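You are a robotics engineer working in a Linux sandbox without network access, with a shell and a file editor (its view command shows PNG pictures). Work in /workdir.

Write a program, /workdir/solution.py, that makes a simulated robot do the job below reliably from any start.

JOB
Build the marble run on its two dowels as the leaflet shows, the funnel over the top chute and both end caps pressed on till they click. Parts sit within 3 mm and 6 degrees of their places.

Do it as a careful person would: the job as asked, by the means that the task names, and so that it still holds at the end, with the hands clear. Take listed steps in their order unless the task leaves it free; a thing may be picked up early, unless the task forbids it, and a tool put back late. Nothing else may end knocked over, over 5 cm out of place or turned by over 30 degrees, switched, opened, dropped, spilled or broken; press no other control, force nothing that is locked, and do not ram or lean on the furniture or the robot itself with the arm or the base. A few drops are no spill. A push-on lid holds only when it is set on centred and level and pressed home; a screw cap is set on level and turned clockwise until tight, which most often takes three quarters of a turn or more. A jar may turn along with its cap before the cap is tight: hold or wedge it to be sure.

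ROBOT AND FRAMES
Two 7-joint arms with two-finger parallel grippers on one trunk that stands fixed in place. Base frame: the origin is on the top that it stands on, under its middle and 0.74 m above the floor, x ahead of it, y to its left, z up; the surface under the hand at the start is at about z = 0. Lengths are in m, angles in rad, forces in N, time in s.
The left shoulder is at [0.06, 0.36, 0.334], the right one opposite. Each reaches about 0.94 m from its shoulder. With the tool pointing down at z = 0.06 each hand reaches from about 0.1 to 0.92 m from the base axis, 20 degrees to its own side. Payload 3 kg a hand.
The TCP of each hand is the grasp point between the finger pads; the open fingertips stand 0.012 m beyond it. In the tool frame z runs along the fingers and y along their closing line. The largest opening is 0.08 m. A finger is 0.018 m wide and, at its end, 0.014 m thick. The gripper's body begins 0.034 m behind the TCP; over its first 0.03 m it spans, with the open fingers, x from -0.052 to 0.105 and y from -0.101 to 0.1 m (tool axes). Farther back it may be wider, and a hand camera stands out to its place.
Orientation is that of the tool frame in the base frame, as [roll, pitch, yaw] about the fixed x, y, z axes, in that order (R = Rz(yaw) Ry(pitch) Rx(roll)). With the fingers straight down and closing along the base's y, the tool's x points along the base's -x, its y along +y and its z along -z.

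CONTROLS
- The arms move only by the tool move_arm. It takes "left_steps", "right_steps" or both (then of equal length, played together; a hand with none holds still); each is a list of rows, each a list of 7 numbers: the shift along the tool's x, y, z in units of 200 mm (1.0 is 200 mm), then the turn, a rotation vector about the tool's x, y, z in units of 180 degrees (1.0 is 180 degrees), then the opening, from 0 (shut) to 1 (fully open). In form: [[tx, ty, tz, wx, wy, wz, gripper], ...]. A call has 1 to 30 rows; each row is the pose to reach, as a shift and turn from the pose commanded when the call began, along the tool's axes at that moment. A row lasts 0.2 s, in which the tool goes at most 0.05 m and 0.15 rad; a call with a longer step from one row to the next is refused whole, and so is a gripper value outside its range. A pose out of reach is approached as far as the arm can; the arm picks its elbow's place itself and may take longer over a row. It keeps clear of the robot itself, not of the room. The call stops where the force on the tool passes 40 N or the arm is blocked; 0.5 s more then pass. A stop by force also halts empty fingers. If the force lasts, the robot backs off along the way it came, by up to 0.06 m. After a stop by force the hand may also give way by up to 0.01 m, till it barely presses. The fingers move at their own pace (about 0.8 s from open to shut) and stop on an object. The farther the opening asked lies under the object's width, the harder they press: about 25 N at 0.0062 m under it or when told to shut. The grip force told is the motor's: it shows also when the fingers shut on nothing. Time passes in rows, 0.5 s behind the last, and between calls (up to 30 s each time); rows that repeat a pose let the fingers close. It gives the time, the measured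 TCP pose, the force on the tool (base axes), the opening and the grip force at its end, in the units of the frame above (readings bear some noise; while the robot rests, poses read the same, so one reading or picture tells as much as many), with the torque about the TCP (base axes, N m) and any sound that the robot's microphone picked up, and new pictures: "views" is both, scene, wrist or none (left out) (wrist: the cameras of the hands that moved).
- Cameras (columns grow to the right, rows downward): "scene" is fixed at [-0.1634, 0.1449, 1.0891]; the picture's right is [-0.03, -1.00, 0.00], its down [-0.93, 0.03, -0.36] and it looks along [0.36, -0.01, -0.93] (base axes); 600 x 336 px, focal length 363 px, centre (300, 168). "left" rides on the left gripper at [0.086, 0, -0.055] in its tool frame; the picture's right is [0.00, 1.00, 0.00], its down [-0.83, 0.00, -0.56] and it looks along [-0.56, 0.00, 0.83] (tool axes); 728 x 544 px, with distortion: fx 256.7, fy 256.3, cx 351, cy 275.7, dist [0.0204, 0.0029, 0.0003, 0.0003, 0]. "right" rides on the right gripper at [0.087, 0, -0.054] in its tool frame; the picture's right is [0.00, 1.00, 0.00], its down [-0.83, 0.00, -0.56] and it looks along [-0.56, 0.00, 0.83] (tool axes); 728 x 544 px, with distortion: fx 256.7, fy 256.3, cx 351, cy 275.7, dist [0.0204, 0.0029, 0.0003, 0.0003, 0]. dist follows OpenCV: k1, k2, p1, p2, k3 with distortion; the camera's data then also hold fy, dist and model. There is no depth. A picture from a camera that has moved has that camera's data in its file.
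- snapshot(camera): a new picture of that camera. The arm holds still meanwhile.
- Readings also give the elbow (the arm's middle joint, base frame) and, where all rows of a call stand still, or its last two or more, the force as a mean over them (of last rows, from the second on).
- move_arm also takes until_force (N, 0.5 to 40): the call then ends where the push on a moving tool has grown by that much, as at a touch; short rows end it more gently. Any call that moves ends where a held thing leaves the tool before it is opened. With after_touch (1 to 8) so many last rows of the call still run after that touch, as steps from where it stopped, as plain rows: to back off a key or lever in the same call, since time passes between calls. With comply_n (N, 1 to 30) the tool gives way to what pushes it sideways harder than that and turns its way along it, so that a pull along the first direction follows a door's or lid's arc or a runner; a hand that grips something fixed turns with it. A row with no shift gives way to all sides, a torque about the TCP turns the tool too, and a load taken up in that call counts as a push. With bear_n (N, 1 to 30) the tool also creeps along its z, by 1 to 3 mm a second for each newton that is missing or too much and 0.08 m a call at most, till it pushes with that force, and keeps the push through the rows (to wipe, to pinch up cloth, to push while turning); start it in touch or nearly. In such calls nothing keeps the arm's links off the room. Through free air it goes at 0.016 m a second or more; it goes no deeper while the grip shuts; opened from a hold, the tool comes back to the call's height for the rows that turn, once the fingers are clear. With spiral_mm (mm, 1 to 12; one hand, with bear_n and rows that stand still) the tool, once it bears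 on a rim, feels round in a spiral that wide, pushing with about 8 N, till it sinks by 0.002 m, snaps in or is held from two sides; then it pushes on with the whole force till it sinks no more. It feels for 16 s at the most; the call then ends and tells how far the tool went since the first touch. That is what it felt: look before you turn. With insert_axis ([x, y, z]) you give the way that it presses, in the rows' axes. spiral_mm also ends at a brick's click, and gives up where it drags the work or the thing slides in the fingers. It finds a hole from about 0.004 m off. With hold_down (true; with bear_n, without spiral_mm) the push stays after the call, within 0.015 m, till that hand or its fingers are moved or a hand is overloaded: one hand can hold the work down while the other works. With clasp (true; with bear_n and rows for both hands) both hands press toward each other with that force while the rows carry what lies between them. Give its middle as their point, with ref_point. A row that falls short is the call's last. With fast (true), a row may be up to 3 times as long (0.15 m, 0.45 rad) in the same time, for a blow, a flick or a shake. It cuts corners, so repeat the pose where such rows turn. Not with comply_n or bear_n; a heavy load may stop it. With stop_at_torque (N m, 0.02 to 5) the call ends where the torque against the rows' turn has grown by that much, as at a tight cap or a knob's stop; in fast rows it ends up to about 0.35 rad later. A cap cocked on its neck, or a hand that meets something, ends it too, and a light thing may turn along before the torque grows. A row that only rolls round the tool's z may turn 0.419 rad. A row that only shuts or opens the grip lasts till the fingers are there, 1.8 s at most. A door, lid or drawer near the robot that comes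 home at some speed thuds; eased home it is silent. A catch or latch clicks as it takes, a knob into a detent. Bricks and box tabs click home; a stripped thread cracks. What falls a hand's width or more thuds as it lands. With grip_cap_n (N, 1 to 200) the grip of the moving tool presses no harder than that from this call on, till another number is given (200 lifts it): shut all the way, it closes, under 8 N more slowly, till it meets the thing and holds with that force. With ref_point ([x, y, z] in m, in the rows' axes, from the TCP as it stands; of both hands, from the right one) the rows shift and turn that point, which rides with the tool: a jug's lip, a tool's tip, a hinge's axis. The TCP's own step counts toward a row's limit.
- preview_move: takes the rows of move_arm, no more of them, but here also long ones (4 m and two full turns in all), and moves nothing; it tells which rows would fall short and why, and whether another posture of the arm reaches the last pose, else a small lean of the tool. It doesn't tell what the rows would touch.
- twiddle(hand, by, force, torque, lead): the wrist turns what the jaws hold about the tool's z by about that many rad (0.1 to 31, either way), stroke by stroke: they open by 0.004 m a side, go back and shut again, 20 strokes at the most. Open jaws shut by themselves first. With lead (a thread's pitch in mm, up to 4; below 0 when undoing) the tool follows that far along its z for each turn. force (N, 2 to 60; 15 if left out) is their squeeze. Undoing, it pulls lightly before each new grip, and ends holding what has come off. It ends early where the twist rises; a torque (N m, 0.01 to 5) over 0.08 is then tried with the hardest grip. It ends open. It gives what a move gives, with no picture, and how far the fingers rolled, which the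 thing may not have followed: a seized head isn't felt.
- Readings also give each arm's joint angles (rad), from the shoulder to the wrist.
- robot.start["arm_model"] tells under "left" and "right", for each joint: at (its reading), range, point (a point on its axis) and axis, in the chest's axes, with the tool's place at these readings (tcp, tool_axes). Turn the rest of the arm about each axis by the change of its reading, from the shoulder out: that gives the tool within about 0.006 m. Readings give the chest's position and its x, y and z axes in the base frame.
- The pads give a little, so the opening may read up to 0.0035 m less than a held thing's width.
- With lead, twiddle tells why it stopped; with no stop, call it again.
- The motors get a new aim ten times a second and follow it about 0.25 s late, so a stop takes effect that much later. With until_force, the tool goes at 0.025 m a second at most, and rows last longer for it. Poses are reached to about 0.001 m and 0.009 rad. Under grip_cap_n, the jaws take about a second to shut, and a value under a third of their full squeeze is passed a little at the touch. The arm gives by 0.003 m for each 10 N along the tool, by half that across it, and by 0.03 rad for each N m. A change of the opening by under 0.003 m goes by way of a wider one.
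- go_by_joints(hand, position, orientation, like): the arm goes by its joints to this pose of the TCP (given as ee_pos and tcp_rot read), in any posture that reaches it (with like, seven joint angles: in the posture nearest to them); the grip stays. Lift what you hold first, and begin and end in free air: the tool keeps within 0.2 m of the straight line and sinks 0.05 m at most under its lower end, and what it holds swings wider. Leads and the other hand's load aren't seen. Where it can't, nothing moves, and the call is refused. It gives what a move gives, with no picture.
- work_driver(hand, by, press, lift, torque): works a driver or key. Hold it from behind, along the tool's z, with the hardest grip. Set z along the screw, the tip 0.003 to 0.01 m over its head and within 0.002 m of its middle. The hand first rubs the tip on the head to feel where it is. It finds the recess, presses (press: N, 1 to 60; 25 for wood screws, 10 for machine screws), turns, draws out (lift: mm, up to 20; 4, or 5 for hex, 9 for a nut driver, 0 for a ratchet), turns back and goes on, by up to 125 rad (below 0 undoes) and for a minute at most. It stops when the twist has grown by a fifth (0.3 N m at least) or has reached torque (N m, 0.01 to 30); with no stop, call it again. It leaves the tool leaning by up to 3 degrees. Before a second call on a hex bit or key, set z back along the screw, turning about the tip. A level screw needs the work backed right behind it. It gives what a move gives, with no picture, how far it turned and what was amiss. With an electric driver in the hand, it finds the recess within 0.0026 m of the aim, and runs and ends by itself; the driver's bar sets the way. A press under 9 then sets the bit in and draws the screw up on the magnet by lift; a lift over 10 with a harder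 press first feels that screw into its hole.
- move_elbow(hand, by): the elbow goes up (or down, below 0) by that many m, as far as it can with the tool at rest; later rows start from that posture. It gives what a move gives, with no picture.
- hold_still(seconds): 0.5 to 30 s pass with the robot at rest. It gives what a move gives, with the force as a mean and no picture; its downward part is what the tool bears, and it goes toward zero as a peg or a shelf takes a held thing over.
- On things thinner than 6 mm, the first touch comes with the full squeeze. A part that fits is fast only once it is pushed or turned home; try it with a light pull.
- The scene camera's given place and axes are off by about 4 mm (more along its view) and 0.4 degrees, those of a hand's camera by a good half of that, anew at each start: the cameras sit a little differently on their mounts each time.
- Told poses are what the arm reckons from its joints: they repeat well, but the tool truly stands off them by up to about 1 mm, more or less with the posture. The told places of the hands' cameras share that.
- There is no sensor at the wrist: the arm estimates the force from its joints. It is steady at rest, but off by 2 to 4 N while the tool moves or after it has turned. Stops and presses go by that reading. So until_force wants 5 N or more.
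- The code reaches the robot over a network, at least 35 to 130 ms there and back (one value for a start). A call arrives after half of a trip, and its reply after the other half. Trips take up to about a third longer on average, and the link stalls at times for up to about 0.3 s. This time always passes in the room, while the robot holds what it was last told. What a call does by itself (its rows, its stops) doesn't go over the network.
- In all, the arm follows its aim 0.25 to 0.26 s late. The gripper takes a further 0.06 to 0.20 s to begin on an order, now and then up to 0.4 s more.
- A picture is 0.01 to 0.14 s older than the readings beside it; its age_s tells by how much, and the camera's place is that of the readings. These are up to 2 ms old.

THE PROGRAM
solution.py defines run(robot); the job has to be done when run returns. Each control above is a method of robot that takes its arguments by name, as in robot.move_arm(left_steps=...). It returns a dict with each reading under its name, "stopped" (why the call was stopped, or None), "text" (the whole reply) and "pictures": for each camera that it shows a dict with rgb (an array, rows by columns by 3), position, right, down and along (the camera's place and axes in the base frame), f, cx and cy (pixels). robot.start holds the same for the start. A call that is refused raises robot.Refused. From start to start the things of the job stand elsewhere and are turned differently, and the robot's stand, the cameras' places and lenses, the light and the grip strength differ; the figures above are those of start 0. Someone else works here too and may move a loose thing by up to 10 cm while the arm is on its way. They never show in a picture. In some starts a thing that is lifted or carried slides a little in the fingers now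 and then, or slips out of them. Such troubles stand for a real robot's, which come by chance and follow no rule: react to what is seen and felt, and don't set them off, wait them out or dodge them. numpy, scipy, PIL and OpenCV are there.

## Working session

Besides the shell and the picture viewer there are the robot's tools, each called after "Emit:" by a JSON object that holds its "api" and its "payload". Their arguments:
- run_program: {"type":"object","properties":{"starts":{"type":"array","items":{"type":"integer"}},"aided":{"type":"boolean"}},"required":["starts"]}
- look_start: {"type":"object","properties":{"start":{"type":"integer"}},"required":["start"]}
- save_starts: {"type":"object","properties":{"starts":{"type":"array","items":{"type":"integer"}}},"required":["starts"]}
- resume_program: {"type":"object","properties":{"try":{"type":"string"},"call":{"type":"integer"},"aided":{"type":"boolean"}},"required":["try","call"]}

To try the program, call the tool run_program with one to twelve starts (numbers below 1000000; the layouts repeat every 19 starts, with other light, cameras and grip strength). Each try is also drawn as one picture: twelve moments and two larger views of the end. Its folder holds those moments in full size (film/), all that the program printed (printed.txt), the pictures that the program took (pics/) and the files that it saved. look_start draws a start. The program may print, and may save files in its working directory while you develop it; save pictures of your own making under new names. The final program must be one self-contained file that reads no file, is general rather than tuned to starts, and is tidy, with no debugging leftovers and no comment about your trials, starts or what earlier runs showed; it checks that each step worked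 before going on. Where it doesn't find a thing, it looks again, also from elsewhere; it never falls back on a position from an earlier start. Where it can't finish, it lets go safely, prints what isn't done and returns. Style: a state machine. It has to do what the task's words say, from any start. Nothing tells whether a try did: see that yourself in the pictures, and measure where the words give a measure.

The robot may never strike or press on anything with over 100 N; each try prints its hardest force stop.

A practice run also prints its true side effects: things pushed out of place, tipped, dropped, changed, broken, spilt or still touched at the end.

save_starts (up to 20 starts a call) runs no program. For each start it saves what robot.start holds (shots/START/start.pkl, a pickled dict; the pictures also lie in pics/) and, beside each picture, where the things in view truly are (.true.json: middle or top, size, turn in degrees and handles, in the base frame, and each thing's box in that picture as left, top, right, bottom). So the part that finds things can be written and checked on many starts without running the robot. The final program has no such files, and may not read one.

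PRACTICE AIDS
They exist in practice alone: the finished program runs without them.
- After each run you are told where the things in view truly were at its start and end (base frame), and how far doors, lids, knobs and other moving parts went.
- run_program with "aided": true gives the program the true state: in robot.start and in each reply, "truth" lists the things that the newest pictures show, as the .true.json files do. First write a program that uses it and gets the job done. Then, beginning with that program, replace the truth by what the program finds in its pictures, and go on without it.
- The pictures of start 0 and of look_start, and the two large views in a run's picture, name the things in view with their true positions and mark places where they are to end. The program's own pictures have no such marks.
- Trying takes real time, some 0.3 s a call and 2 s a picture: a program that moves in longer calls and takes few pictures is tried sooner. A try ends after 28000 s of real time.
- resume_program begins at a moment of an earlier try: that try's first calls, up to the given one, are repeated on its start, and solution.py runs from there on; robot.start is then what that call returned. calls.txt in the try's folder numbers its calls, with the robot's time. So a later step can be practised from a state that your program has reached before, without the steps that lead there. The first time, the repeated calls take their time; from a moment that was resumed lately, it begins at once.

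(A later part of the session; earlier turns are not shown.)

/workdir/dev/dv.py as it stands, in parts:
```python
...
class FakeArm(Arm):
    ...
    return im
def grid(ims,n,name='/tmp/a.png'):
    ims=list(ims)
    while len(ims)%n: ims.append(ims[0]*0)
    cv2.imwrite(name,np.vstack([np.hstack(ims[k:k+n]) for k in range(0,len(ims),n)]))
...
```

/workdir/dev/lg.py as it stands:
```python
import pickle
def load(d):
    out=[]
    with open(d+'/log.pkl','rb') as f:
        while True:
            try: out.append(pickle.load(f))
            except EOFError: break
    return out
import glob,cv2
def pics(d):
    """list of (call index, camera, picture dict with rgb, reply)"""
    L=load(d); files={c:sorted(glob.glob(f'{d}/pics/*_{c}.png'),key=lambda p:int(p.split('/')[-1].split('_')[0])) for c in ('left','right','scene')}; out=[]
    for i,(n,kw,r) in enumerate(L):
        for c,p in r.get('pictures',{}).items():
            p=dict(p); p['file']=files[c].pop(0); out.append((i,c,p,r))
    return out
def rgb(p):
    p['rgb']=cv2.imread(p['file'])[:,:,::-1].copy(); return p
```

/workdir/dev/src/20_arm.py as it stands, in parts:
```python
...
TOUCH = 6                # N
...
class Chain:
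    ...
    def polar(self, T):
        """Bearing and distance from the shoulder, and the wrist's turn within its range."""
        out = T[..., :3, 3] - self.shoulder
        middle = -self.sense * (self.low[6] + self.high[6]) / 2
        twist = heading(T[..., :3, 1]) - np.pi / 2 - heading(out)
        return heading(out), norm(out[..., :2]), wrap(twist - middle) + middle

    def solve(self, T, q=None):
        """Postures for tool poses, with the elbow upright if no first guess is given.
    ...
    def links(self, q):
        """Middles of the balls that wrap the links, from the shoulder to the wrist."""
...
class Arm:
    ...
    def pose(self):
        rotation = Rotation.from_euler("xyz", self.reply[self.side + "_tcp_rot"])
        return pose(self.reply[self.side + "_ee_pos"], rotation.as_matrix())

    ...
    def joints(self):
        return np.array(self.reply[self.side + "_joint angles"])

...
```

Emit:
{"api": "run_program", "payload": {"starts": [38,39,40,41,42,43,44,45,46,47], "aided": true}}

```text
start 38: the program ran to its end; ended at 775 s after 288 calls; force stops 0; side effects: none; picture: runs/017_start38/film.png
truly, at the start (base frame, m): catch cup middle [0.094, -0.013, 0.009], turned 116.0 degrees; short spacer middle [0.266, -0.015, 0.012], turned -46.0 degrees; medium spacer middle [0.196, 0.07, 0.024], turned 163.0 degrees; marble chute middle [0.412, 0.471, 0.013], turned -12.0 degrees; short spacer middle [0.502, -0.029, 0.012], turned 147.0 degrees; long spacer middle [0.598, -0.151, 0.036], turned -106.0 degrees; marble chute middle [0.369, 0.334, 0.034], turned -173.0 degrees; short spacer middle [0.224, 0.147, 0.012], turned 57.0 degrees; long spacer middle [0.587, -0.21, 0.036], turned -59.0 degrees; marble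 chute middle [0.375, 0.287, 0.034], turned -173.0 degrees; marble funnel middle [0.246, -0.156, 0.018], turned -53.0 degrees; red end cap middle [0.477, 0.12, 0.007], turned 174.0 degrees; red end cap middle [0.467, 0.05, 0.007], turned 144.0 degrees; marble run leaflet middle [0.629, 0.095, 0.133], turned -90.0 degrees; marble run base middle [0.365, 0.095, 0.123], turned -90.0 degrees; spacer rack middle [0.365, -0.135, 0.015], turned -90.0 degrees
truly, at the end (base frame, m): catch cup middle [0.366, 0.013, 0.023], turned -76.0 degrees; short spacer middle [0.364, 0.205, 0.092], turned -42.0 degrees; medium spacer middle [0.365, 0.205, 0.042], turned 151.0 degrees; marble chute middle [0.365, 0.096, 0.064], turned -90.0 degrees; short spacer middle [0.366, -0.015, 0.154], turned 158.0 degrees; long spacer middle [0.365, 0.205, 0.154], turned -59.0 degrees; marble chute middle [0.365, 0.095, 0.188], turned -90.0 degrees; long spacer middle [0.365, -0.015, 0.092], turned -29.0 degrees; marble chute middle [0.365, 0.094, 0.126], turned 90.0 degrees; marble funnel middle [0.246, -0.156, 0.018], turned -53.0 degrees; red end cap middle [0.477, 0.12, 0.007], turned 174.0 degrees; red end cap middle [0.467, 0.05, 0.007], turned 144.0 degrees; marble run base middle [0.365, 0.095, 0.123], turned -90.0 degrees; marble run leaflet middle [0.629, 0.095, 0.133], turned -90.0 degrees; spacer rack middle [0.365, -0.135, 0.015], turned -90.0 degrees; chute rest middle [0.369, 0.334, 0.022], turned -83.0 degrees

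start 39: the program ran to its end; ended at 454 s after 156 calls; force stops 0; side effects: run chute2 is still touched; run base is still touched; picture: runs/017_start39/film.png
truly, at the start (base frame, m): catch cup middle [0.253, 0.066, 0.009], turned 34.0 degrees; short spacer middle [0.47, -0.003, 0.012], turned -109.0 degrees; medium spacer middle [0.278, -0.101, 0.024], turned -56.0 degrees; marble chute middle [0.446, 0.381, 0.013], turned 3.0 degrees; short spacer middle [0.561, -0.216, 0.009], turned 41.0 degrees; long spacer middle [0.572, -0.194, 0.036], turned -51.0 degrees; marble chute middle [0.38, 0.272, 0.034], turned -180.0 degrees; short spacer middle [0.13, -0.098, 0.012], turned 94.0 degrees; long spacer middle [0.341, -0.269, 0.036], turned 90.0 degrees; marble chute middle [0.38, 0.224, 0.034], turned -180.0 degrees; marble funnel middle [0.222, -0.218, 0.016], turned -140.0 degrees; red end cap middle [0.461, 0.068, 0.007], turned 101.0 degrees; red end cap middle [0.239, 0.146, 0.007], turned 159.0 degrees; marble run leaflet middle [0.622, 0.095, 0.133], turned -90.0 degrees; chute rest middle [0.38, 0.272, 0.022], turned -90.0 degrees; marble run base middle [0.365, 0.045, 0.123], turned -90.0 degrees
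truly, at the end (base frame, m): catch cup middle [0.365, -0.034, 0.023], turned -106.0 degrees; medium spacer middle [0.365, 0.157, 0.042], turned -29.0 degrees; marble chute middle [0.446, 0.381, 0.013], turned 3.0 degrees; short spacer middle [0.561, -0.216, 0.009], turned 41.0 degrees; long spacer middle [0.572, -0.194, 0.036], turned -51.0 degrees; marble chute middle [0.366, 0.048, 0.078], turned -90.0 degrees; short spacer middle [0.13, -0.098, 0.012], turned 94.0 degrees; long spacer middle [0.341, -0.269, 0.036], turned 90.0 degrees; marble chute middle [0.38, 0.224, 0.034], turned -180.0 degrees; marble funnel middle [0.222, -0.218, 0.016], turned -140.0 degrees; red end cap middle [0.461, 0.068, 0.007], turned 101.0 degrees; red end cap middle [0.239, 0.146, 0.007], turned 159.0 degrees; marble run base middle [0.365, 0.048, 0.123], turned -90.0 degrees; chute rest middle [0.38, 0.272, 0.022], turned -90.0 degrees; marble run leaflet middle [0.622, 0.095, 0.133], turned -90.0 degrees; spacer rack middle [0.365, -0.185, 0.015], turned -90.0 degrees

start 40: the program ran to its end; ended at 476 s after 166 calls; force stops 0; side effects: run chute3 is still touched; picture: runs/017_start40/film.png
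truly, at the start (base frame, m): catch cup middle [0.226, 0.089, 0.009], turned -26.0 degrees; short spacer middle [0.478, 0.063, 0.012], turned 104.0 degrees; medium spacer middle [0.435, -0.129, 0.024], turned 90.0 degrees; marble chute middle [0.306, 0.385, 0.017], turned -6.0 degrees; short spacer middle [0.474, 0.166, 0.012], turned -139.0 degrees; long spacer middle [0.287, -0.165, 0.04], turned 151.0 degrees; marble chute middle [0.358, 0.304, 0.034], turned -164.0 degrees; short spacer middle [0.486, 0.115, 0.012], turned -126.0 degrees; long spacer middle [0.484, -0.076, 0.036], turned 172.0 degrees; marble chute middle [0.371, 0.258, 0.034], turned -164.0 degrees; marble funnel middle [0.129, -0.065, 0.014], turned -141.0 degrees; red end cap middle [0.469, 0.016, 0.007], turned -172.0 degrees; red end cap middle [0.259, 0.023, 0.007], turned 60.0 degrees; marble run leaflet middle [0.623, 0.051, 0.133], turned -91.0 degrees; marble run base middle [0.365, 0.045, 0.123], turned -90.0 degrees; spacer rack middle [0.346, -0.188, 0.015], turned -95.0 degrees
truly, at the end (base frame, m): catch cup middle [0.36, -0.035, 0.023], turned -170.0 degrees; short spacer middle [0.478, 0.063, 0.012], turned 104.0 degrees; marble chute middle [0.306, 0.385, 0.017], turned -6.0 degrees; short spacer middle [0.474, 0.166, 0.012], turned -139.0 degrees; long spacer middle [0.287, -0.165, 0.04], turned 151.0 degrees; marble chute middle [0.358, 0.304, 0.034], turned -164.0 degrees; short spacer middle [0.359, -0.063, 0.03], turned -126.0 degrees; long spacer middle [0.484, -0.076, 0.036], turned 172.0 degrees; marble chute middle [0.367, 0.047, 0.21], turned -90.0 degrees; marble funnel middle [0.129, -0.065, 0.014], turned -141.0 degrees; red end cap middle [0.469, 0.016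, 0.007], turned -172.0 degrees; red end cap middle [0.259, 0.023, 0.007], turned 60.0 degrees; marble run base middle [0.363, 0.047, 0.123], turned -91.0 degrees; marble run leaflet middle [0.623, 0.051, 0.133], turned -91.0 degrees; chute rest middle [0.358, 0.304, 0.022], turned -74.0 degrees; spacer rack middle [0.346, -0.188, 0.015], turned -95.0 degrees

start 41: the program ran to its end; ended at 719 s after 179 calls; force stops 0; side effects: none; picture: runs/017_start41/film.png
truly, at the start (base frame, m): catch cup middle [0.256, 0.334, 0.009], turned -60.0 degrees; short spacer middle [0.193, 0.288, 0.012], turned -27.0 degrees; medium spacer middle [0.461, 0.219, 0.024], turned -3.0 degrees; marble chute middle [0.182, 0.674, 0.016], turned -161.0 degrees; short spacer middle [0.201, 0.328, 0.012], turned 92.0 degrees; long spacer middle [0.468, 0.385, 0.036], turned 159.0 degrees; marble chute middle [0.251, 0.571, 0.034], turned -179.0 degrees; short spacer middle [0.387, 0.034, 0.012], turned -70.0 degrees; long spacer middle [0.599, 0.092, 0.036], turned 172.0 degrees; marble chute middle [0.252, 0.523, 0.034], turned -179.0 degrees; marble funnel middle [0.283, 0.096, 0.023], turned 69.0 degrees; red end cap middle [0.212, 0.405, 0.007], turned -146.0 degrees; red end cap middle [0.2, 0.241, 0.007], turned 86.0 degrees; spacer rack middle [0.365, 0.115, 0.015], turned -90.0 degrees; marble run leaflet middle [0.629, 0.345, 0.133], turned -90.0 degrees; long rail middle [0.365, -0.009, 0.027], turned 0.0 degrees
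truly, at the end (base frame, m): catch cup middle [0.365, 0.263, 0.023], turned 3.0 degrees; short spacer middle [0.193, 0.288, 0.012], turned -27.0 degrees; medium spacer middle [0.365, 0.456, 0.042], turned 22.0 degrees; marble chute middle [0.182, 0.674, 0.016], turned -161.0 degrees; short spacer middle [0.364, 0.235, 0.03], turned 90.0 degrees; long spacer middle [0.468, 0.385, 0.036], turned 159.0 degrees; marble chute middle [0.251, 0.571, 0.034], turned -179.0 degrees; short spacer middle [0.387, 0.034, 0.012], turned -70.0 degrees; long spacer middle [0.599, 0.092, 0.036], turned 172.0 degrees; marble chute middle [0.252, 0.523, 0.034], turned -179.0 degrees; marble funnel middle [0.283, 0.096, 0.023], turned 69.0 degrees; red end cap middle [0.212, 0.405, 0.007], turned -146.0 degrees; red end cap middle [0.2, 0.241, 0.007], turned 86.0 degrees; marble run base middle [0.365, 0.345, 0.123], turned -90.0 degrees; marble run leaflet middle [0.629, 0.345, 0.133], turned -90.0 degrees; chute rest middle [0.251, 0.571, 0.022], turned -89.0 degrees

start 42: the program ran to its end; ended at 1031 s after 348 calls; force stops 0; side effects: none; picture: runs/017_start42/film.png
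truly, at the start (base frame, m): catch cup middle [0.266, 0.018, 0.009], turned -37.0 degrees; short spacer middle [0.307, -0.22, 0.016], turned -79.0 degrees; medium spacer middle [0.196, -0.242, 0.024], turned -110.0 degrees; marble chute middle [0.361, 0.343, 0.034], turned -168.0 degrees; short spacer middle [0.143, -0.223, 0.012], turned 177.0 degrees; long spacer middle [0.488, -0.083, 0.036], turned -155.0 degrees; marble chute middle [0.371, 0.296, 0.034], turned -168.0 degrees; short spacer middle [0.47, -0.027, 0.012], turned -138.0 degrees; long spacer middle [0.287, -0.137, 0.04], turned -176.0 degrees; marble chute middle [0.185, 0.194, 0.013], turned 85.0 degrees; marble funnel middle [0.2, -0.131, 0.014], turned -56.0 degrees; red end cap middle [0.25, 0.148, 0.007], turned 153.0 degrees; red end cap middle [0.152, -0.04, 0.007], turned -68.0 degrees; marble run leaflet middle [0.629, 0.045, 0.133], turned -90.0 degrees; marble run base middle [0.365, 0.045, 0.123], turned -90.0 degrees; spacer rack middle [0.365, -0.185, 0.015], turned -90.0 degrees
truly, at the end (base frame, m): catch cup middle [0.366, -0.038, 0.023], turned -90.0 degrees; short spacer middle [0.365, 0.154, 0.092], turned -43.0 degrees; medium spacer middle [0.365, 0.154, 0.042], turned -55.0 degrees; marble chute middle [0.365, 0.045, 0.126], turned 90.0 degrees; short spacer middle [0.365, -0.065, 0.154], turned -147.0 degrees; long spacer middle [0.365, 0.155, 0.154], turned -123.0 degrees; marble chute middle [0.366, 0.045, 0.188], turned -90.0 degrees; long spacer middle [0.366, -0.066, 0.092], turned -159.0 degrees; marble chute middle [0.366, 0.045, 0.064], turned -90.0 degrees; marble funnel middle [0.365, 0.124, 0.222], turned -90.0 degrees; red end cap middle [0.365, 0.155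, 0.243], turned 145.0 degrees; red end cap middle [0.365, -0.065, 0.189], turned -43.0 degrees

start 43: the program ran to its end; ended at 907 s after 331 calls; force stops 0; side effects: none; picture: runs/017_start43/film.png
truly, at the start (base frame, m): catch cup middle [0.173, -0.153, 0.009], turned 109.0 degrees; short spacer middle [0.276, -0.143, 0.012], turned 91.0 degrees; medium spacer middle [0.271, -0.102, 0.024], turned 92.0 degrees; marble chute middle [0.397, 0.377, 0.013], turned -180.0 degrees; short spacer middle [0.567, -0.247, 0.012], turned 20.0 degrees; long spacer middle [0.445, -0.148, 0.036], turned 18.0 degrees; marble chute middle [0.365, 0.235, 0.034], turned -180.0 degrees; short spacer middle [0.478, -0.304, 0.012], turned 81.0 degrees; long spacer middle [0.488, -0.072, 0.036], turned -86.0 degrees; marble chute middle [0.365, 0.187, 0.034], turned -180.0 degrees; marble funnel middle [0.265, -0.223, 0.023], turned -96.0 degrees; red end cap middle [0.258, 0.032, 0.007], turned -73.0 degrees; red end cap middle [0.187, -0.025, 0.007], turned 167.0 degrees; marble run leaflet middle [0.621, 0.007, 0.133], turned -90.0 degrees; marble run base middle [0.365, -0.005, 0.123], turned -90.0 degrees; spacer rack middle [0.365, -0.235, 0.015], turned -90.0 degrees
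truly, at the end (base frame, m): catch cup middle [0.364, -0.087, 0.023], turned -124.0 degrees; short spacer middle [0.365, -0.115, 0.154], turned 82.0 degrees; medium spacer middle [0.363, 0.105, 0.042], turned 115.0 degrees; marble chute middle [0.364, -0.005, 0.188], turned -89.0 degrees; short spacer middle [0.366, -0.116, 0.03], turned 69.0 degrees; long spacer middle [0.364, 0.105, 0.154], turned 46.0 degrees; marble chute middle [0.364, -0.005, 0.126], turned 91.0 degrees; short spacer middle [0.364, 0.104, 0.092], turned 124.0 degrees; long spacer middle [0.365, -0.115, 0.092], turned -97.0 degrees; marble chute middle [0.365, -0.006, 0.064], turned -90.0 degrees; marble funnel middle [0.364, 0.074, 0.222], turned -90.0 degrees; red end cap middle [0.364, 0.105, 0.243], turned -78.0 degrees; red end cap middle [0.365, -0.115, 0.189], turned -178.0 degrees

start 44: the program ran to its end; ended at 939 s after 350 calls; force stops 0; side effects: none; picture: runs/017_start44/film.png
truly, at the start (base frame, m): catch cup middle [0.262, 0.01, 0.009], turned 92.0 degrees; short spacer middle [0.23, -0.217, 0.016], turned 129.0 degrees; medium spacer middle [0.396, -0.265, 0.024], turned -103.0 degrees; marble chute middle [0.276, 0.426, 0.015], turned -8.0 degrees; short spacer middle [0.483, -0.068, 0.012], turned 134.0 degrees; long spacer middle [0.31, -0.195, 0.04], turned 76.0 degrees; marble chute middle [0.31, 0.325, 0.034], turned -174.0 degrees; short spacer middle [0.472, 0.007, 0.012], turned -163.0 degrees; long spacer middle [0.296, -0.128, 0.04], turned 175.0 degrees; marble chute middle [0.315, 0.278, 0.034], turned -174.0 degrees; marble funnel middle [0.232, -0.101, 0.016], turned 97.0 degrees; red end cap middle [0.479, 0.092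, 0.007], turned 82.0 degrees; red end cap middle [0.197, 0.04, 0.007], turned 122.0 degrees; marble run leaflet middle [0.619, 0.052, 0.133], turned -90.0 degrees; marble run base middle [0.365, 0.045, 0.123], turned -90.0 degrees; chute rest middle [0.31, 0.325, 0.022], turned -84.0 degrees
truly, at the end (base frame, m): catch cup middle [0.364, -0.036, 0.023], turned 9.0 degrees; medium spacer middle [0.367, 0.156, 0.042], turned -103.0 degrees; marble chute middle [0.365, 0.046, 0.188], turned -91.0 degrees; long spacer middle [0.368, 0.156, 0.154], turned 106.0 degrees; marble chute middle [0.365, 0.046, 0.126], turned 89.0 degrees; long spacer middle [0.363, -0.065, 0.092], turned -175.0 degrees; marble chute middle [0.365, 0.045, 0.064], turned -91.0 degrees; marble funnel middle [0.367, 0.124, 0.222], turned -89.0 degrees; red end cap middle [0.367, 0.155, 0.243], turned 108.0 degrees; red end cap middle [0.363, -0.065, 0.189], turned 94.0 degrees

start 45: the program ran to its end; ended at 1082 s after 322 calls; force stops 0; side effects: run long2 is still touched; picture: runs/017_start45/film.png
truly, at the start (base frame, m): catch cup middle [0.469, 0.118, 0.009], turned 6.0 degrees; marble chute middle [0.321, 0.352, 0.034], turned -174.0 degrees; short spacer middle [0.468, -0.062, 0.012], turned 69.0 degrees; long spacer middle [0.135, -0.196, 0.009], turned -85.0 degrees; marble chute middle [0.326, 0.304, 0.034], turned -174.0 degrees; short spacer middle [0.522, -0.254, 0.012], turned 105.0 degrees; long spacer middle [0.47, 0.006, 0.036], turned -11.0 degrees; marble chute middle [0.331, 0.256, 0.034], turned -174.0 degrees; marble funnel middle [0.248, -0.163, 0.023], turned -54.0 degrees; red end cap middle [0.233, 0.121, 0.007],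 turned 172.0 degrees; red end cap middle [0.257, 0.017, 0.007], turned -177.0 degrees; marble run leaflet middle [0.629, 0.045, 0.133], turned -90.0 degrees; marble run base middle [0.365, 0.045, 0.123], turned -90.0 degrees; spacer rack middle [0.324, -0.177, 0.015], turned -85.0 degrees; chute rest middle [0.326, 0.304, 0.022], turned -84.0 degrees; long rail middle [0.365, -0.309, 0.027], turned 0.0 degrees
truly, at the end (base frame, m): long spacer middle [0.135, -0.202, 0.009], turned -88.0 degrees; marble funnel middle [0.248, -0.163, 0.023], turned -54.0 degrees; red end cap middle [0.233, 0.121, 0.007], turned 172.0 degrees; spacer rack middle [0.324, -0.177, 0.015], turned -85.0 degrees; long rail middle [0.365, -0.309, 0.027], turned 0.0 degrees; long rail middle [0.365, -0.343, 0.027], turned 0.0 degrees; rail stand middle [0.365, -0.36, 0.008], turned -90.0 degrees; end rail middle [0.365, -0.377, 0.02], turned 0.0 degrees; end rail middle [0.365, -0.411, 0.02], turned 0.0 degrees; marble run base middle [0.365, 0.046, 0.123], turned -90.0 degrees

start 46: the program ran to its end; ended at 1241 s after 436 calls; force stops 0; side effects: none; picture: runs/017_start46/film.png
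truly, at the start (base frame, m): catch cup middle [0.177, 0.131, 0.009], turned -32.0 degrees; short spacer middle [0.485, -0.088, 0.012], turned 13.0 degrees; medium spacer middle [0.148, -0.212, 0.024], turned -123.0 degrees; marble chute middle [0.338, 0.4, 0.013], turned 8.0 degrees; short spacer middle [0.205, -0.052, 0.012], turned -103.0 degrees; long spacer middle [0.49, -0.016, 0.036], turned 157.0 degrees; marble chute middle [0.346, 0.271, 0.034], turned 179.0 degrees; short spacer middle [0.246, 0.104, 0.012], turned -100.0 degrees; long spacer middle [0.534, -0.242, 0.036], turned -4.0 degrees; marble chute middle [0.345, 0.223, 0.034], turned 179.0 degrees; marble funnel middle [0.136, -0.072, 0.014], turned -74.0 degrees; red end cap middle [0.463, 0.127, 0.007], turned -6.0 degrees; red end cap middle [0.16, 0.076, 0.007], turned 177.0 degrees; marble run leaflet middle [0.629, 0.045, 0.133], turned -90.0 degrees; marble run base middle [0.365, 0.045, 0.123], turned -90.0 degrees; chute rest middle [0.346, 0.271, 0.022], turned -91.0 degrees
truly, at the end (base frame, m): catch cup middle [0.366, -0.037, 0.023], turned -104.0 degrees; short spacer middle [0.366, -0.065, 0.154], turned 14.0 degrees; medium spacer middle [0.363, 0.155, 0.042], turned -95.0 degrees; marble chute middle [0.365, 0.046, 0.064], turned -89.0 degrees; short spacer middle [0.364, 0.155, 0.092], turned -68.0 degrees; long spacer middle [0.365, -0.064, 0.092], turned 143.0 degrees; marble chute middle [0.365, 0.046, 0.188], turned -89.0 degrees; short spacer middle [0.366, -0.065, 0.03], turned -123.0 degrees; long spacer middle [0.364, 0.155, 0.154], turned 42.0 degrees; marble chute middle [0.365, 0.046, 0.126], turned 90.0 degrees; marble funnel middle [0.364, 0.124, 0.222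], turned -91.0 degrees; red end cap middle [0.364, 0.155, 0.243], turned 154.0 degrees; white goal middle [0.29, -0.811, 0.04], turned -90.0 degrees; red peg player middle [0.364, -0.811, 0.032], turned -90.0 degrees; blue peg player middle [0.364, -0.859, 0.032], turned -90.0 degrees; soccer pitch middle [0.365, -0.605, 0.009], turned -90.0 degrees

start 47: the program ran to its end; ended at 779 s after 202 calls; force stops 0; side effects: none; picture: runs/017_start47/film.png
truly, at the start (base frame, m): catch cup middle [0.174, 0.212, 0.009], turned 110.0 degrees; short spacer middle [0.227, -0.012, 0.012], turned 146.0 degrees; medium spacer middle [0.236, -0.215, 0.024], turned 132.0 degrees; marble chute middle [0.306, 0.433, 0.013], turned 173.0 degrees; short spacer middle [0.44, 0.01, 0.012], turned 119.0 degrees; long spacer middle [0.431, 0.073, 0.036], turned 166.0 degrees; marble chute middle [0.3, 0.324, 0.034], turned 177.0 degrees; short spacer middle [0.108, -0.084, 0.012], turned 168.0 degrees; long spacer middle [0.334, -0.213, 0.036], turned 28.0 degrees; marble chute middle [0.297, 0.276, 0.034], turned 177.0 degrees; marble funnel middle [0.228, -0.131, 0.023], turned -168.0 degrees; red end cap middle [0.171, 0.059, 0.007], turned 137.0 degrees; red end cap middle [0.158, 0.131, 0.007], turned -22.0 degrees; marble run leaflet middle [0.579, 0.095, 0.133], turned -90.0 degrees; marble run base middle [0.315, 0.095, 0.123], turned -90.0 degrees; chute rest middle [0.3, 0.324, 0.022], turned -93.0 degrees
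truly, at the end (base frame, m): catch cup middle [0.315, 0.014, 0.023], turned -72.0 degrees; short spacer middle [0.227, -0.012, 0.012], turned 146.0 degrees; medium spacer middle [0.315, 0.205, 0.042], turned 174.0 degrees; marble chute middle [0.306, 0.433, 0.013], turned 173.0 degrees; short spacer middle [0.44, 0.01, 0.012], turned 119.0 degrees; long spacer middle [0.431, 0.073, 0.036], turned 166.0 degrees; marble chute middle [0.3, 0.324, 0.034], turned 177.0 degrees; short spacer middle [0.315, -0.015, 0.03], turned -163.0 degrees; long spacer middle [0.334, -0.213, 0.036], turned 28.0 degrees; marble chute middle [0.297, 0.276, 0.034], turned 177.0 degrees; marble funnel middle [0.228, -0.131, 0.023], turned -168.0 degrees; red end cap middle [0.171, 0.059, 0.007], turned 137.0 degrees; red end cap middle [0.158, 0.131, 0.007], turned -22.0 degrees; chute rest middle [0.3, 0.324, 0.022], turned -93.0 degrees; marble run base middle [0.315, 0.095, 0.123], turned -90.0 degrees; marble run leaflet middle [0.579, 0.095, 0.133], turned -90.0 degrees
```

```bash
cd /workdir/dev; cat > tr.sh <<'EOF'
#!/bin/bash
# tr.sh run-prefix [lines before] : troubles and outcome
for d in /workdir/runs/$1*; do echo "== $(basename $d)"; grep -v -E '^ *$|slid\?|\] found|every row|\] seated' $d/printed.txt | grep -E -B${2:-0} --no-group-separator "^Trouble|^Not done|^The marble|Error|^real" | cut -c1-${W:-170}; done
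EOF
chmod +x tr.sh; ./tr.sh 017
```

```text
== 017_start38
Trouble: the chute did not go on
Trouble: the chute did not go on
Trouble: the left hand fell short of its pose
Trouble: the left hand fell short of its pose
Trouble: the left hand fell short of its pose
Trouble: the left hand fell short of its pose
Trouble: the left hand fell short of its pose
Not done: funnel, end cap, end cap
real 944 cpu 65
== 017_start39
Trouble: stopped in row 28 (left hand): the arm was blocked (hand on something outside); the commanded pose is now the measured one
Trouble: stopped in row 28 (left hand): the arm was blocked (hand on something outside); the commanded pose is now the measured one
Trouble: stopped in row 28 (left hand): the arm was blocked (hand on something outside); the commanded pose is now the measured one
Trouble: stopped in row 28 (left hand): the arm was blocked (hand on something outside); the commanded pose is now the measured one
Trouble: stopped in row 28 (left hand): the arm was blocked (hand on something outside); the commanded pose is now the measured one
Not done: chute, short spacer, long spacer, chute, long spacer, short spacer, chute, funnel, end cap, end cap
real 625 cpu 48
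== 017_start40
Trouble: stopped in row 27 (left hand): the arm was blocked (hand on something outside); the commanded pose is now the measured one
Trouble: stopped in row 27 (left hand): the arm was blocked (hand on something outside); the commanded pose is now the measured one
Trouble: stopped in row 28 (left hand): the arm was blocked (hand on something outside); the commanded pose is now the measured one
Trouble: stopped in row 27 (left hand): the arm was blocked (hand on something outside); the commanded pose is now the measured one
Trouble: the chute did not go on
Not done: chute, short spacer, long spacer, chute, long spacer, short spacer, chute, funnel, end cap, end cap
real 658 cpu 47
== 017_start41
Trouble: the right hand fell short of its pose
Trouble: the right hand fell short of its pose
Trouble: the right hand fell short of its pose
Trouble: the right hand fell short of its pose
Trouble: the right hand fell short of its pose
Not done: chute, short spacer, long spacer, chute, long spacer, short spacer, chute, funnel, end cap, end cap
real 848 cpu 147
== 017_start42
Trouble: the fingers missed the end cap
The marble run is built.
real 1238 cpu 79
== 017_start43
The marble run is built.
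real 1164 cpu 67
== 017_start44
Trouble: the funnel did not go on
Trouble: the funnel did not go on
The marble run is built.
real 1272 cpu 94
== 017_start45
Trouble: the fingers missed the long spacer
Trouble: the fingers met something on their way round the long spacer
Trouble: the fingers met something on their way round the long spacer
Trouble: the fingers met something on their way round the long spacer
Trouble: the fingers met something on their way round the long spacer
Not done: long spacer, short spacer, chute, funnel, end cap, end cap
real 1146 cpu 121
== 017_start46
Trouble: the cup did not go on
Trouble: the cup did not go on
Trouble: the cup has slid too far in the fingers
Trouble: the funnel did not go on
Trouble: stopped in row 21 (left hand): the held thing left the tool; the commanded pose is now the measured one
Trouble: the fingers met something on their way round the end cap
Trouble: the end cap is not where it was seen
Trouble: the right hand fell short of its pose
Trouble: the right hand fell short of its pose
Not done: end cap
real 1472 cpu 106
== 017_start47
Trouble: the left hand fell short of its pose
Trouble: the left hand fell short of its pose
Trouble: the left hand fell short of its pose
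Trouble: the left hand fell short of its pose
Trouble: the left hand fell short of its pose
Not done: chute, short spacer, long spacer, chute, long spacer, short spacer, chute, funnel, end cap, end cap
real 889 cpu 155
```

```bash
cd /workdir/dev; cat > seg.sh <<'EOF'
#!/bin/bash
# seg.sh rundir from to
grep -v -E '^ *$|slid\?|\] found|every row|\] seated|\] level' /workdir/runs/$1/printed.txt | awk -v a=$2 -v b=$3 '{if (match($0,/^ *\[[0-9]+\]/)) {s=substr($0,RSTART,RLENGTH); gsub(/[^0-9]/,"",s); n=s+0} if(n>=a&&n<=b) print}' | sed 's/the force on the tool changed by as much as was asked.*/TOUCH/; s/; the commanded pose is now the measured one//' | cut -c1-${W:-200}
EOF
chmod +x seg.sh; W=230 ./tr.sh 017_start38 4 | grep -v "\] level"| head -40; W=230 ./tr.sh 017_start39 12 | head -16;  W=230 ./tr.sh 017_start40 12 | head -16
```

```text
== 017_start38
  [247] move_arm stopped in row 8 (left hand): the force on the tool changed by as much as was asked; the commanded pose now lies on the row's line, as far along as the tool got
  [248] move_arm stopped in row 4 (left hand): the force on the tool changed by as much as was asked; the commanded pose now lies on the row's line, as far along as the tool got
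[248] entry 4.96 [ 0.4  0.4 -0. ] [-0.4 -0.5  2.2]
[249] in hand chute [365.2  95.2 243.2] [  0.    0.5 -89.5] sc 0.67 <err [-0.8 -2.8  0.2] y-89 t1> [-0.1 -0.1  0.7] [-0.1  0.3 -0. ] 26.80
Trouble: the chute did not go on
  [257] move_arm stopped in row 7 (left hand): the force on the tool changed by as much as was asked; the commanded pose now lies on the row's line, as far along as the tool got
  [258] move_arm stopped in row 3 (left hand): the force on the tool changed by as much as was asked; the commanded pose now lies on the row's line, as far along as the tool got
[258] entry 5.67 [ 0.3  0.1 -0. ] [-0.7  0.7  2.1]
[259] in hand chute [365.3  98.6 244. ] [  0.    0.3 -89.6] sc 0.68 <err [-0.7 -0.4  0. ] y-90 t0> [-3.4  0.   0.7] [0.  0.  0.1] 26.80
Trouble: the chute did not go on
[273] down -0.05 [-0.4 -0.1 -0. ] [-0.7 -1.1 -0.4]
[275] verify chute [365.2  95.  187.3] [ -0.1   0.1 -89.8] sc 0.67 <err [ 0.2 -0.  -0.7] y-90 t0>
[275] STEP 10  left funnel cost 4.3 pick [ 228 -133   28] yaw 143 pitch -26 grasp [ 0  0 21] yaw 195 pitch -10 to [364 205 225] yaw 105 pitch -10
  [276] move_arm left hand out of reach, approached as far as the arm can: row 14 (row 14: joint 2, 7 at its end (1 is at the shoulder); short by 0.01 m and 0.087 rad)
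Trouble: the left hand fell short of its pose
  [279] move_arm left hand out of reach, approached as far as the arm can: row 2 (row 2: joint 2, 7 at its end (1 is at the shoulder); short by 0.033 m and 0.07 rad)
Trouble: the left hand fell short of its pose
  [282] move_arm left hand out of reach, approached as far as the arm can: row 2 (row 2: joint 2, 7 at its end (1 is at the shoulder); short by 0.031 m and 0.07 rad)
Trouble: the left hand fell short of its pose
  [285] move_arm left hand out of reach, approached as far as the arm can: row 2 (row 2: joint 2, 7 at its end (1 is at the shoulder); short by 0.033 m and 0.07 rad)
Trouble: the left hand fell short of its pose
  [288] move_arm left hand out of reach, approached as far as the arm can: row 2 (row 2: joint 2, 7 at its end (1 is at the shoulder); short by 0.031 m and 0.07 rad)
Trouble: the left hand fell short of its pose
Not done: funnel, end cap, end cap
real 944 cpu 65
== 017_start39
[78] STEP 3  left chute cost 17.6 pick [420 272  44] yaw 181 pitch 0 grasp [70  0  7] yaw 0 pitch 0 to [365  84  74] yaw 270 pitch -0
[82] close chute [380.3 271.8  34.1] [  -0.     0.1 -179.6] sc 0.71 <err [ 0.3 -0.2  0.1] y-180 t0> [ 0.2  0.1 -0.9]
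[84] at pick [-0.1  0.   0.1] 33.70
[85] grip 26.90 [ 0.4  1.1 -0.4]
[90] in hand chute [474.7  43.9 266.9] [  0.   -0.1 -90.1] sc 0.68 <err [-0.3 -1.1  1.9] y-90 t0> [ 1.  -0.5  0.5] [-0.1  0.  -0.1] 26.90
[90] base base [365.3  44.5 123.8] [  0.1   0.1 -90. ] sc 0.74 <err [ 0.3 -0.5  0.8] y-90 t0> [0.4 0.2 0.3]
[90] level base [365.2  44.4 123.9] [  0.   0. -90.] sc 0.00 <err [ 0.2 -0.6  0.9] y-90 t0>
[94] entry 0.15 [-0.5  0.5  0.2] [-1.2  0.   0.7]
[95] in hand chute [365.1  45.1 238.1] [ -0.1  -0.  -90.1] sc 0.68 <err [ 0.1 -0.9  1.1] y-90 t0> [-0.2  0.5 -0.1] [-0.  0.  0.] 26.90
[98] entry 0.02 [ 0. -0.  0.] [-0.8 -0.6 -2. ]
[99] in hand chute [364.9  44.1 207.9] [ -0.  -0. -90.] sc 0.68 <err [ 0.9 -0.9  0.9] y-90 t0> [ 0.3 -0.4 -0.1] [-0.  0. -0.] 26.90
  [100] move_arm the left wrist leant on something, up to 55 N | hardest press of base, trunk or arm so far: 53 N | stopped in row 28 (left hand): the arm was blocked (hand on something outside); the commanded pose is now the meas
Trouble: stopped in row 28 (left hand): the arm was blocked (hand on something outside); the commanded pose is now the measured one
  [107] move_arm hardest press of base, trunk or arm so far: 53 N
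  [108] move_arm hardest press of base, trunk or arm so far: 53 N
== 017_start40
[84] STEP 3  left chute cost 17.8 pick [391 264  40] yaw 196 pitch -0 grasp [90  0  4] yaw 0 pitch -0 to [365  65  71] yaw 270 pitch -0
[92] close chute [371.3 259.   33.4] [  -0.     0.5 -164. ] sc 0.59 <err [ 0.3  1.  -0.6] y-164 t0> [-0.2  1.   0.1]
[94] at pick [ 0.1  0.  -0.4] 33.00
[95] grip 26.90 [0.6 0.2 0.2]
[100] in hand chute [474.3  44.8 268.1] [  0.1  -0.5 -89.8] sc 0.68 <err [0.3 0.8 0.1] y-90 t0> [ 0.2 -0.   0.4] [ 0.1 -0.5 -0.1] 26.90
[100] base base [364.9  45.7 123.7] [ -0.1  -0.1 -89.8] sc 0.57 <err [-0.1  0.7  0.7] y-90 t0> [-0.2  0.6 -0.3]
[100] level base [365.1  45.9 123.5] [  0.    0.  -89.8] sc 0.00 <err [0.1 0.9 0.5] y-90 t0>
[104] entry -0.25 [ 0.2 -0.3 -0.3] [ 0.1  0.2 -0.2]
[105] in hand chute [365.2  45.6 237. ] [  0.2   0.  -89.7] sc 0.61 <err [ 0.2  0.6 -0. ] y-90 t0> [ 0.1 -0.2 -0.2] [ 0. -0.  0.] 26.90
[108] entry -0.28 [-0.6 -0.3 -0.3] [ 1.1  1.  -0.5]
[109] in hand chute [364.6  45.6 207.2] [  0.2   0.1 -89.7] sc 0.61 <err [-0.4  0.6  0.2] y-90 t0> [-0.2  0.1 -0.1] [-0.  0. -0.] 26.90
  [110] move_arm the left wrist leant on something, up to 21 N | stopped in row 27 (left hand): the arm was blocked (hand on something outside); the commanded pose is now the measured one
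Trouble: stopped in row 27 (left hand): the arm was blocked (hand on something outside); the commanded pose is now the measured one
  [111] move_arm the left wrist leant on something, up to 14 N
  [112] move_arm the left wrist leant on something, up to 13 N
```

```bash
cd /workdir/dev; ./seg.sh 017_start38 232 273; python - <<'EOF'
from dv import *
for d,c in (('017_start39',100),('017_start40',110),('017_start38',276)):
    L=lg.load('../runs/'+d); r=L[c][2]; print(d,r['left_ee_pos'],r['left_tcp_rot'],r['left_joint angles'],r['left_force'])
    a=FakeArm('left',L[0][2]); a.reply=r; print(a.chain.solve(a.pose[None])[0], a.chain.low,a.chain.high)
    print(a.chain.links(a.joints[None])[0,-7:]*1000)
EOF
```

```text
[235] close chute [369.3 334.1  34.1] [  -0.     0.4 -173.4] sc 0.63 <err [0.3 0.1 0.1] y-173 t0> [ 0.1 -0.5 -0.3]
[237] at pick [ 0.2  0.  -0.4] 33.80
[238] grip 26.80 [-1.5  0.6 -0.4]
[243] in hand chute [474.8  92.9 266.6] [  0.3  -0.8 -89.5] sc 0.61 <err [-0.2 -3.1 -0.4] y-89 t0> [ 3.  -0.4 -1.8] [ 0.3 -0.8  0.1] 26.80
[243] base base [364.8  94.5 124. ] [ -0.   -0.1 -89.7] sc 0.61 <err [-0.2 -0.5  1. ] y-90 t0> [-0.6 -1.3 -0. ]
  [247] move_arm stopped in row 8 (left hand): TOUCH
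  [248] move_arm stopped in row 4 (left hand): TOUCH
[248] entry 4.96 [ 0.4  0.4 -0. ] [-0.4 -0.5  2.2]
[249] in hand chute [365.2  95.2 243.2] [  0.    0.5 -89.5] sc 0.67 <err [-0.8 -2.8  0.2] y-89 t1> [-0.1 -0.1  0.7] [-0.1  0.3 -0. ] 26.80
Trouble: the chute did not go on
[253] in hand chute [475.2  94.2 266.6] [  0.    0.  -89.4] sc 0.63 <err [ 0.2 -3.8 -0.4] y-89 t0> [ 0.8 -0.1 -0.3] [-0.  -0.   0.1] 26.80
[253] base base [364.9  94.7 123.6] [  0.   -0.1 -89.7] sc 0.59 <err [-0.1 -0.3  0.6] y-90 t0> [ 0.1 -0.1 -0.3]
  [257] move_arm stopped in row 7 (left hand): TOUCH
  [258] move_arm stopped in row 3 (left hand): TOUCH
[258] entry 5.67 [ 0.3  0.1 -0. ] [-0.7  0.7  2.1]
[259] in hand chute [365.3  98.6 244. ] [  0.    0.3 -89.6] sc 0.68 <err [-0.7 -0.4  0. ] y-90 t0> [-3.4  0.   0.7] [0.  0.  0.1] 26.80
Trouble: the chute did not go on
[263] in hand chute [476.3  95.5 266.4] [ -0.    0.  -89.6] sc 0.66 <err [-0.7 -0.5 -0.6] y-90 t0> [-0.1 -0.1 -0.2] [-0. -0. -0.] 26.80
[263] base base [364.8  94.6 123.6] [  0.1  -0.1 -89.8] sc 0.58 <err [-0.2 -0.4  0.6] y-90 t0> [ 0.2 -0.6 -0. ]
[267] entry -0.39 [ 0.3  0.3 -0.4] [ 0.7 -0.6 -0.8]
[268] in hand chute [366.1  95.1 237.1] [ -0.    0.1 -89.9] sc 0.68 <err [0.1 0.1 0.1] y-90 t0> [ 0.1 -0.1  0.1] [ 0.  -0.   0.1] 26.80
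[271] entry 0.11 [0.2 0.5 0.1] [-1.9  1.1 -0.6]
[272] in hand chute [366.   95.6 207.4] [ -0.    0.1 -89.9] sc 0.69 <err [-1.  -0.4  0.4] y-90 t0> [-0.2 -0.1 -0.1] [ 0. -0. -0.] 26.80
[273] down -0.05 [-0.4 -0.1 -0. ] [-0.7 -1.1 -0.4]
017_start39 [0.3672, 0.0848, 0.0894] [3.131, -0.004, -1.569] [2.443, -0.614, -1.894, 2.587, -1.087, 0.656, -3.234] [-4.0, 1.8, 0.0]
[[-0.82 -1.22  1.72  2.55  1.49  1.21  1.39]] [-2.86 -1.73 -2.86  0.1  -2.86 -0.58 -3.65] [2.86 1.73 2.86 3.04 2.86 3.12 2.08]
[[340.7  300.84 462.4 ]
 [314.42 255.27 407.33]
 [298.09 210.67 352.16]
 [286.75 166.56 296.93]
 [321.58 169.96 296.56]
 [361.39 173.85 296.13]
 [365.1  129.88 242.68]]
017_start40 [0.3655, 0.0656, 0.0865] [-3.14, -0.003, -1.567] [2.557, -0.588, -1.955, 2.557, -1.066, 0.627, -3.204] [-1.4, -0.1, -0.2]
[[-0.79 -1.32  1.72  2.51  1.55  1.28  1.43]] [-2.86 -1.73 -2.86  0.1  -2.86 -0.58 -3.65] [2.86 1.73 2.86 3.04 2.86 3.12 2.08]
[[340.96 277.34 462.73]
 [313.86 234.25 406.09]
 [296.73 191.82 349.46]
 [284.6  149.73 292.84]
 [319.52 152.07 292.89]
 [359.43 154.74 292.95]
 [362.44 110.73 239.53]]
017_start38 [0.3625, 0.042, 0.3402] [3.141, 0.002, -2.293] [2.634, -1.723, -0.99, 2.267, -1.297, 2.112, -3.646] [0.8, 0.7, -0.6]
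[[ 0.81 -0.33  0.    2.41 -0.    1.07  1.66]] [-2.86 -1.73 -2.86  0.1  -2.86 -0.58 -3.65] [2.86 1.73 2.86 3.04 2.86 3.12 2.08]
[[410.2  305.27 439.39]
 [367.87 253.16 475.34]
 [335.31 198.87 511.29]
 [307.62 143.5  547.24]
 [341.79 135.89 547.22]
 [380.83 127.19 547.19]
 [371.24  84.31 493.58]]
```

View /workdir/runs/017_start39/film.png

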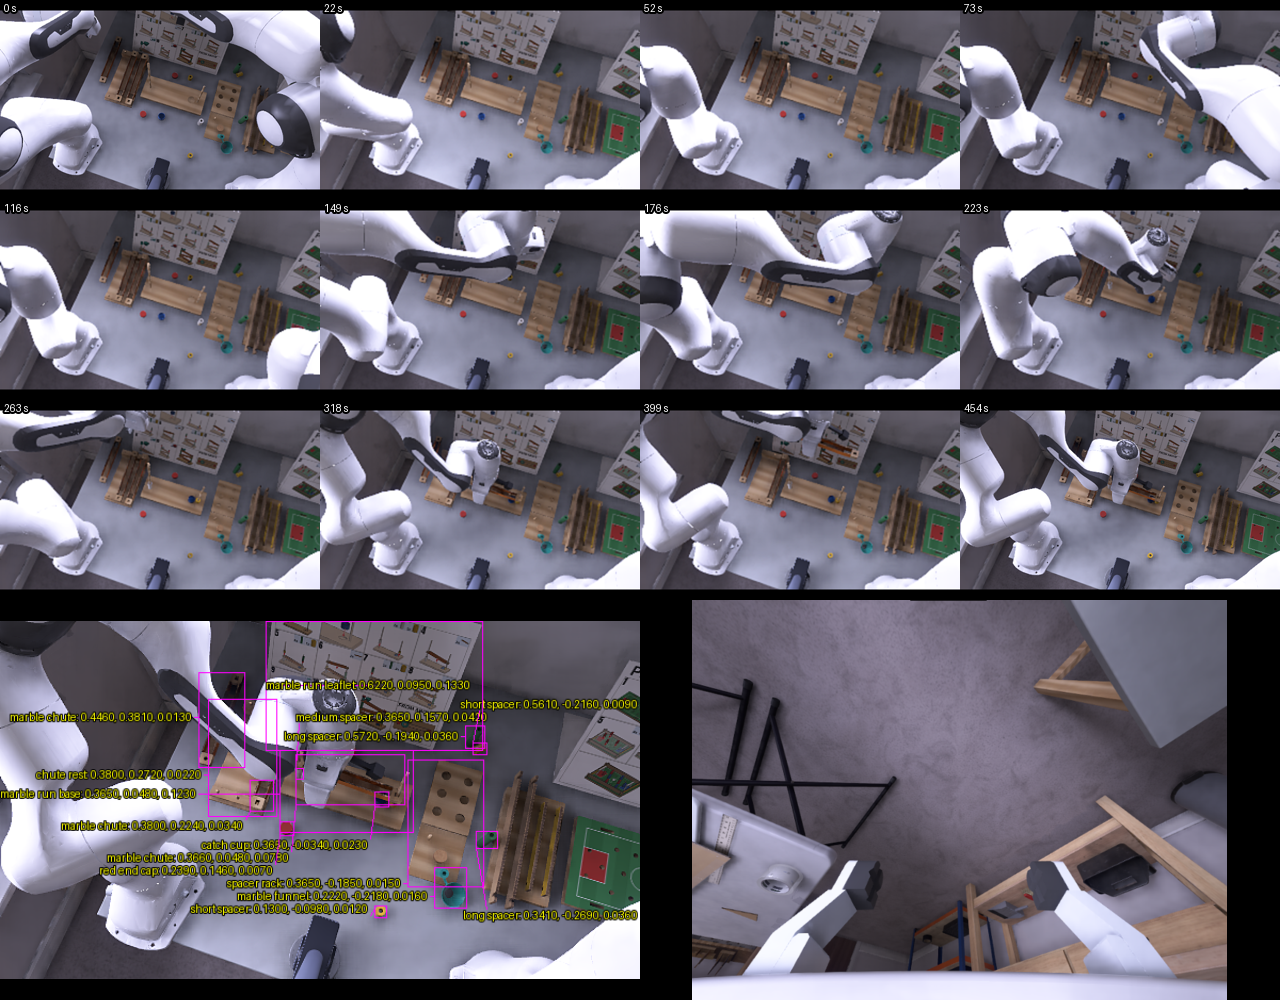

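```bash
cd /workdir/dev; cat > t16.py <<'EOF'
from dv import *
import sys, matplotlib; matplotlib.use('Agg'); import matplotlib.pyplot as plt
R=[]
for d in sorted(glob.glob('../runs/'+sys.argv[1]+'*')):
    L=lg.load(d); arms={s:FakeArm(s,L[0][2]) for s in('left','right')}
    for i,(n,kw,r) in enumerate(L):
        for s,a in arms.items():
            if n=='move_arm' and s+'_steps' in kw and 'text' in r:
                a.reply=r; b,dist,tw=a.chain.polar(a.pose); q=a.joints
                R.append((s=='left',-a.chain.sense*tw,dist,*q))
R=np.array(R); fig,ax=plt.subplots(2,2,figsize=(11,7))
for k in (0,1):
    S=R[R[:,0]==k]; ax[k,0].scatter(S[:,1],S[:,5],c=S[:,2],s=6); ax[k,1].scatter(S[:,2],S[:,5],c=S[:,1],s=6); ax[k,0].set_title(['right','left'][k]+' q3 vs twist'); ax[k,0].grid()
print([(a.chain.low[6],a.chain.high[6]) for a in arms.values()])
plt.tight_layout(); plt.savefig('/tmp/a.png',dpi=80)
EOF
python t16.py 017; for s in 41 47; do W=260 ./tr.sh 017_start$s 3 | head -6; done; grep -h STEP ../runs/017_*/printed.txt | awk '{for(i=1;i<=NF;i++) if($i=="cost" && $(i+1)>9) print}'
```

```text
== 017_start41
[78] verify short spacer [363.7 236.3  31.2] [  0.    0.  -89.8] sc 0.71 <err [-0.3  1.3  1.2] y90 t0>
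[78] STEP 3 DETOUR right end cap cost 8.6 pick [211 406  17] yaw 160 pitch -45 grasp [ 0  0 17] yaw 0 pitch -45 to [135 146  20] yaw 170 pitch -45
  [83] move_arm right hand out of reach, approached as far as the arm can: row 14 (row 14: the arm is stretched; short by 0.017 m and 0.017 rad)
Trouble: the right hand fell short of its pose
[103] STEP 3 DETOUR right end cap cost 8.6 pick [211 406  17] yaw 160 pitch -45 grasp [ 0  0 17] yaw 0 pitch -45 to [134 146  20] yaw 170 pitch -45
== 017_start47
[83] STEP 3  left chute cost 232.6 pick [340 322  44] yaw 177 pitch 0 grasp [70  0  7] yaw 0 pitch 0 to [315 135  74] yaw 270 pitch 0
[87] close chute [299.9 322.8  33.9] [ -0.3   0.4 176.4] sc 0.67 <err [-0.1 -1.2 -0.1] y177 t0> [-0.3 -1.6 -0.6]
  [88] move_arm left hand out of reach, approached as far as the arm can: row 2 (row 2: the arm would meet the robot's body; short by 0.005 m and 0.0 rad)
Trouble: the left hand fell short of its pose
[109] STEP 3  left chute cost 224.7 pick [340 321  44] yaw 177 pitch 0 grasp [70  0  7] yaw 0 pitch -0 to [315 135  74] yaw 270 pitch 0
[160] STEP 6  left chute cost 13.2 pick [414 291  44] yaw 187 pitch 0 grasp [70  0  7] yaw 0 pitch -0 to [365  54 136] yaw 90 pitch -0
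[227] STEP 9  left chute cost 12.4 pick [409 339  44] yaw 187 pitch 0 grasp [70  0  7] yaw 0 pitch -0 to [365 136 198] yaw 270 pitch -0
[78] STEP 3  left chute cost 17.6 pick [420 272  44] yaw 181 pitch 0 grasp [70  0  7] yaw 0 pitch 0 to [365  84  74] yaw 270 pitch -0
[84] STEP 3  left chute cost 17.8 pick [391 264  40] yaw 196 pitch -0 grasp [90  0  4] yaw 0 pitch -0 to [365  65  71] yaw 270 pitch -0
[24] STEP 0  left cup cost 15.4 pick [258 334  19] yaw 170 pitch -29 grasp [-2  0 18] yaw 0 pitch -29 to [366 266  33] yaw 233 pitch -29
[61] STEP 2  left short spacer cost 10.6 pick [201 328  17] yaw 170 pitch -45 grasp [ 0  0 17] yaw 0 pitch -45 to [365 235 187] yaw 165 pitch -45
[84] STEP 3  left chute cost 17.9 pick [325 188  32] yaw 0 pitch -0 grasp [150   0  -4] yaw 180 pitch 0 to [365 -45  62] yaw 90 pitch 0
[112] STEP 3  right chute cost 10.2 pick [335 280  40] yaw 186 pitch 0 grasp [90  0  4] yaw 0 pitch -0 to [365  65  71] yaw 270 pitch -0
[233] STEP 9  left chute cost 22.5 pick [257 429  19] yaw 172 pitch -23 grasp [92  0  5] yaw 180 pitch -30 to [365  63 196] yaw 90 pitch -30
[24] STEP 0  left cup cost 9.4 pick [471 118  16] yaw 200 pitch -21 grasp [-2  0 18] yaw 0 pitch -21 to [364 -35  33] yaw 308 pitch -21
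[150] STEP 6  right chute cost 9.4 pick [291 252  31] yaw 6 pitch 0 grasp [150   0  -4] yaw 180 pitch -0 to [365  86 125] yaw 270 pitch -0
[213] STEP 7  left long spacer cost 13.0 pick [ 156 -201   24] yaw 3 pitch 15 grasp [-15  -5  58] yaw 0 pitch -75 to [366 140 282] yaw 75 pitch -75
[246] STEP 7  left long spacer cost 13.8 pick [ 157 -201   24] yaw 182 pitch -14 grasp [14  5 58] yaw 0 pitch 75 to [375 167 282] yaw 30 pitch 75
[279] STEP 7  left long spacer cost 28.0 pick [ 156 -202   24] yaw 2 pitch 15 grasp [-15  -5  58] yaw 360 pitch -75 to [366 140 282] yaw 75 pitch -75
[312] STEP 7  left long spacer cost 28.8 pick [ 157 -202   24] yaw 182 pitch -15 grasp [14  5 58] yaw 0 pitch 75 to [375 167 282] yaw 30 pitch 75
[266] STEP 9  right chute cost 13.9 pick [305 270  28] yaw 359 pitch 0 grasp [150   0  -4] yaw 180 pitch 0 to [366   5 187] yaw 90 pitch -0
[290] STEP 10  right funnel cost 11.4 pick [130 -46  21] yaw 299 pitch 1 grasp [ 0  0 21] yaw 15 pitch -10 to [364 157 224] yaw 286 pitch -10
[24] STEP 0  right cup cost 20.5 pick [176 210  18] yaw 130 pitch -29 grasp [-2  0 18] yaw 0 pitch -29 to [314  15  33] yaw 308 pitch -29
[83] STEP 3  left chute cost 232.6 pick [340 322  44] yaw 177 pitch 0 grasp [70  0  7] yaw 0 pitch 0 to [315 135  74] yaw 270 pitch 0
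[109] STEP 3  left chute cost 224.7 pick [340 321  44] yaw 177 pitch 0 grasp [70  0  7] yaw 0 pitch -0 to [315 135  74] yaw 270 pitch 0
[137] STEP 3  left chute cost 226.3 pick [340 321  44] yaw 177 pitch 0 grasp [70  0  7] yaw 0 pitch 0 to [315 135  74] yaw 270 pitch 0
[165] STEP 3  left chute cost 219.7 pick [340 321  44] yaw 177 pitch 0 grasp [70  0  7] yaw 0 pitch -0 to [315 135  74] yaw 270 pitch 0
[195] STEP 3  left chute cost 234.8 pick [340 321  44] yaw 177 pitch 0 grasp [70  0  7] yaw 0 pitch 0 to [315 135  74] yaw 270 pitch 0Traceback (most recent call last):
  File "/workdir/dev/t16.py", line 2, in <module>
    import sys, matplotlib; matplotlib.use('Agg'); import matplotlib.pyplot as plt
    ^^^^^^^^^^^^^^^^^^^^^^
ModuleNotFoundError: No module named 'matplotlib'
```

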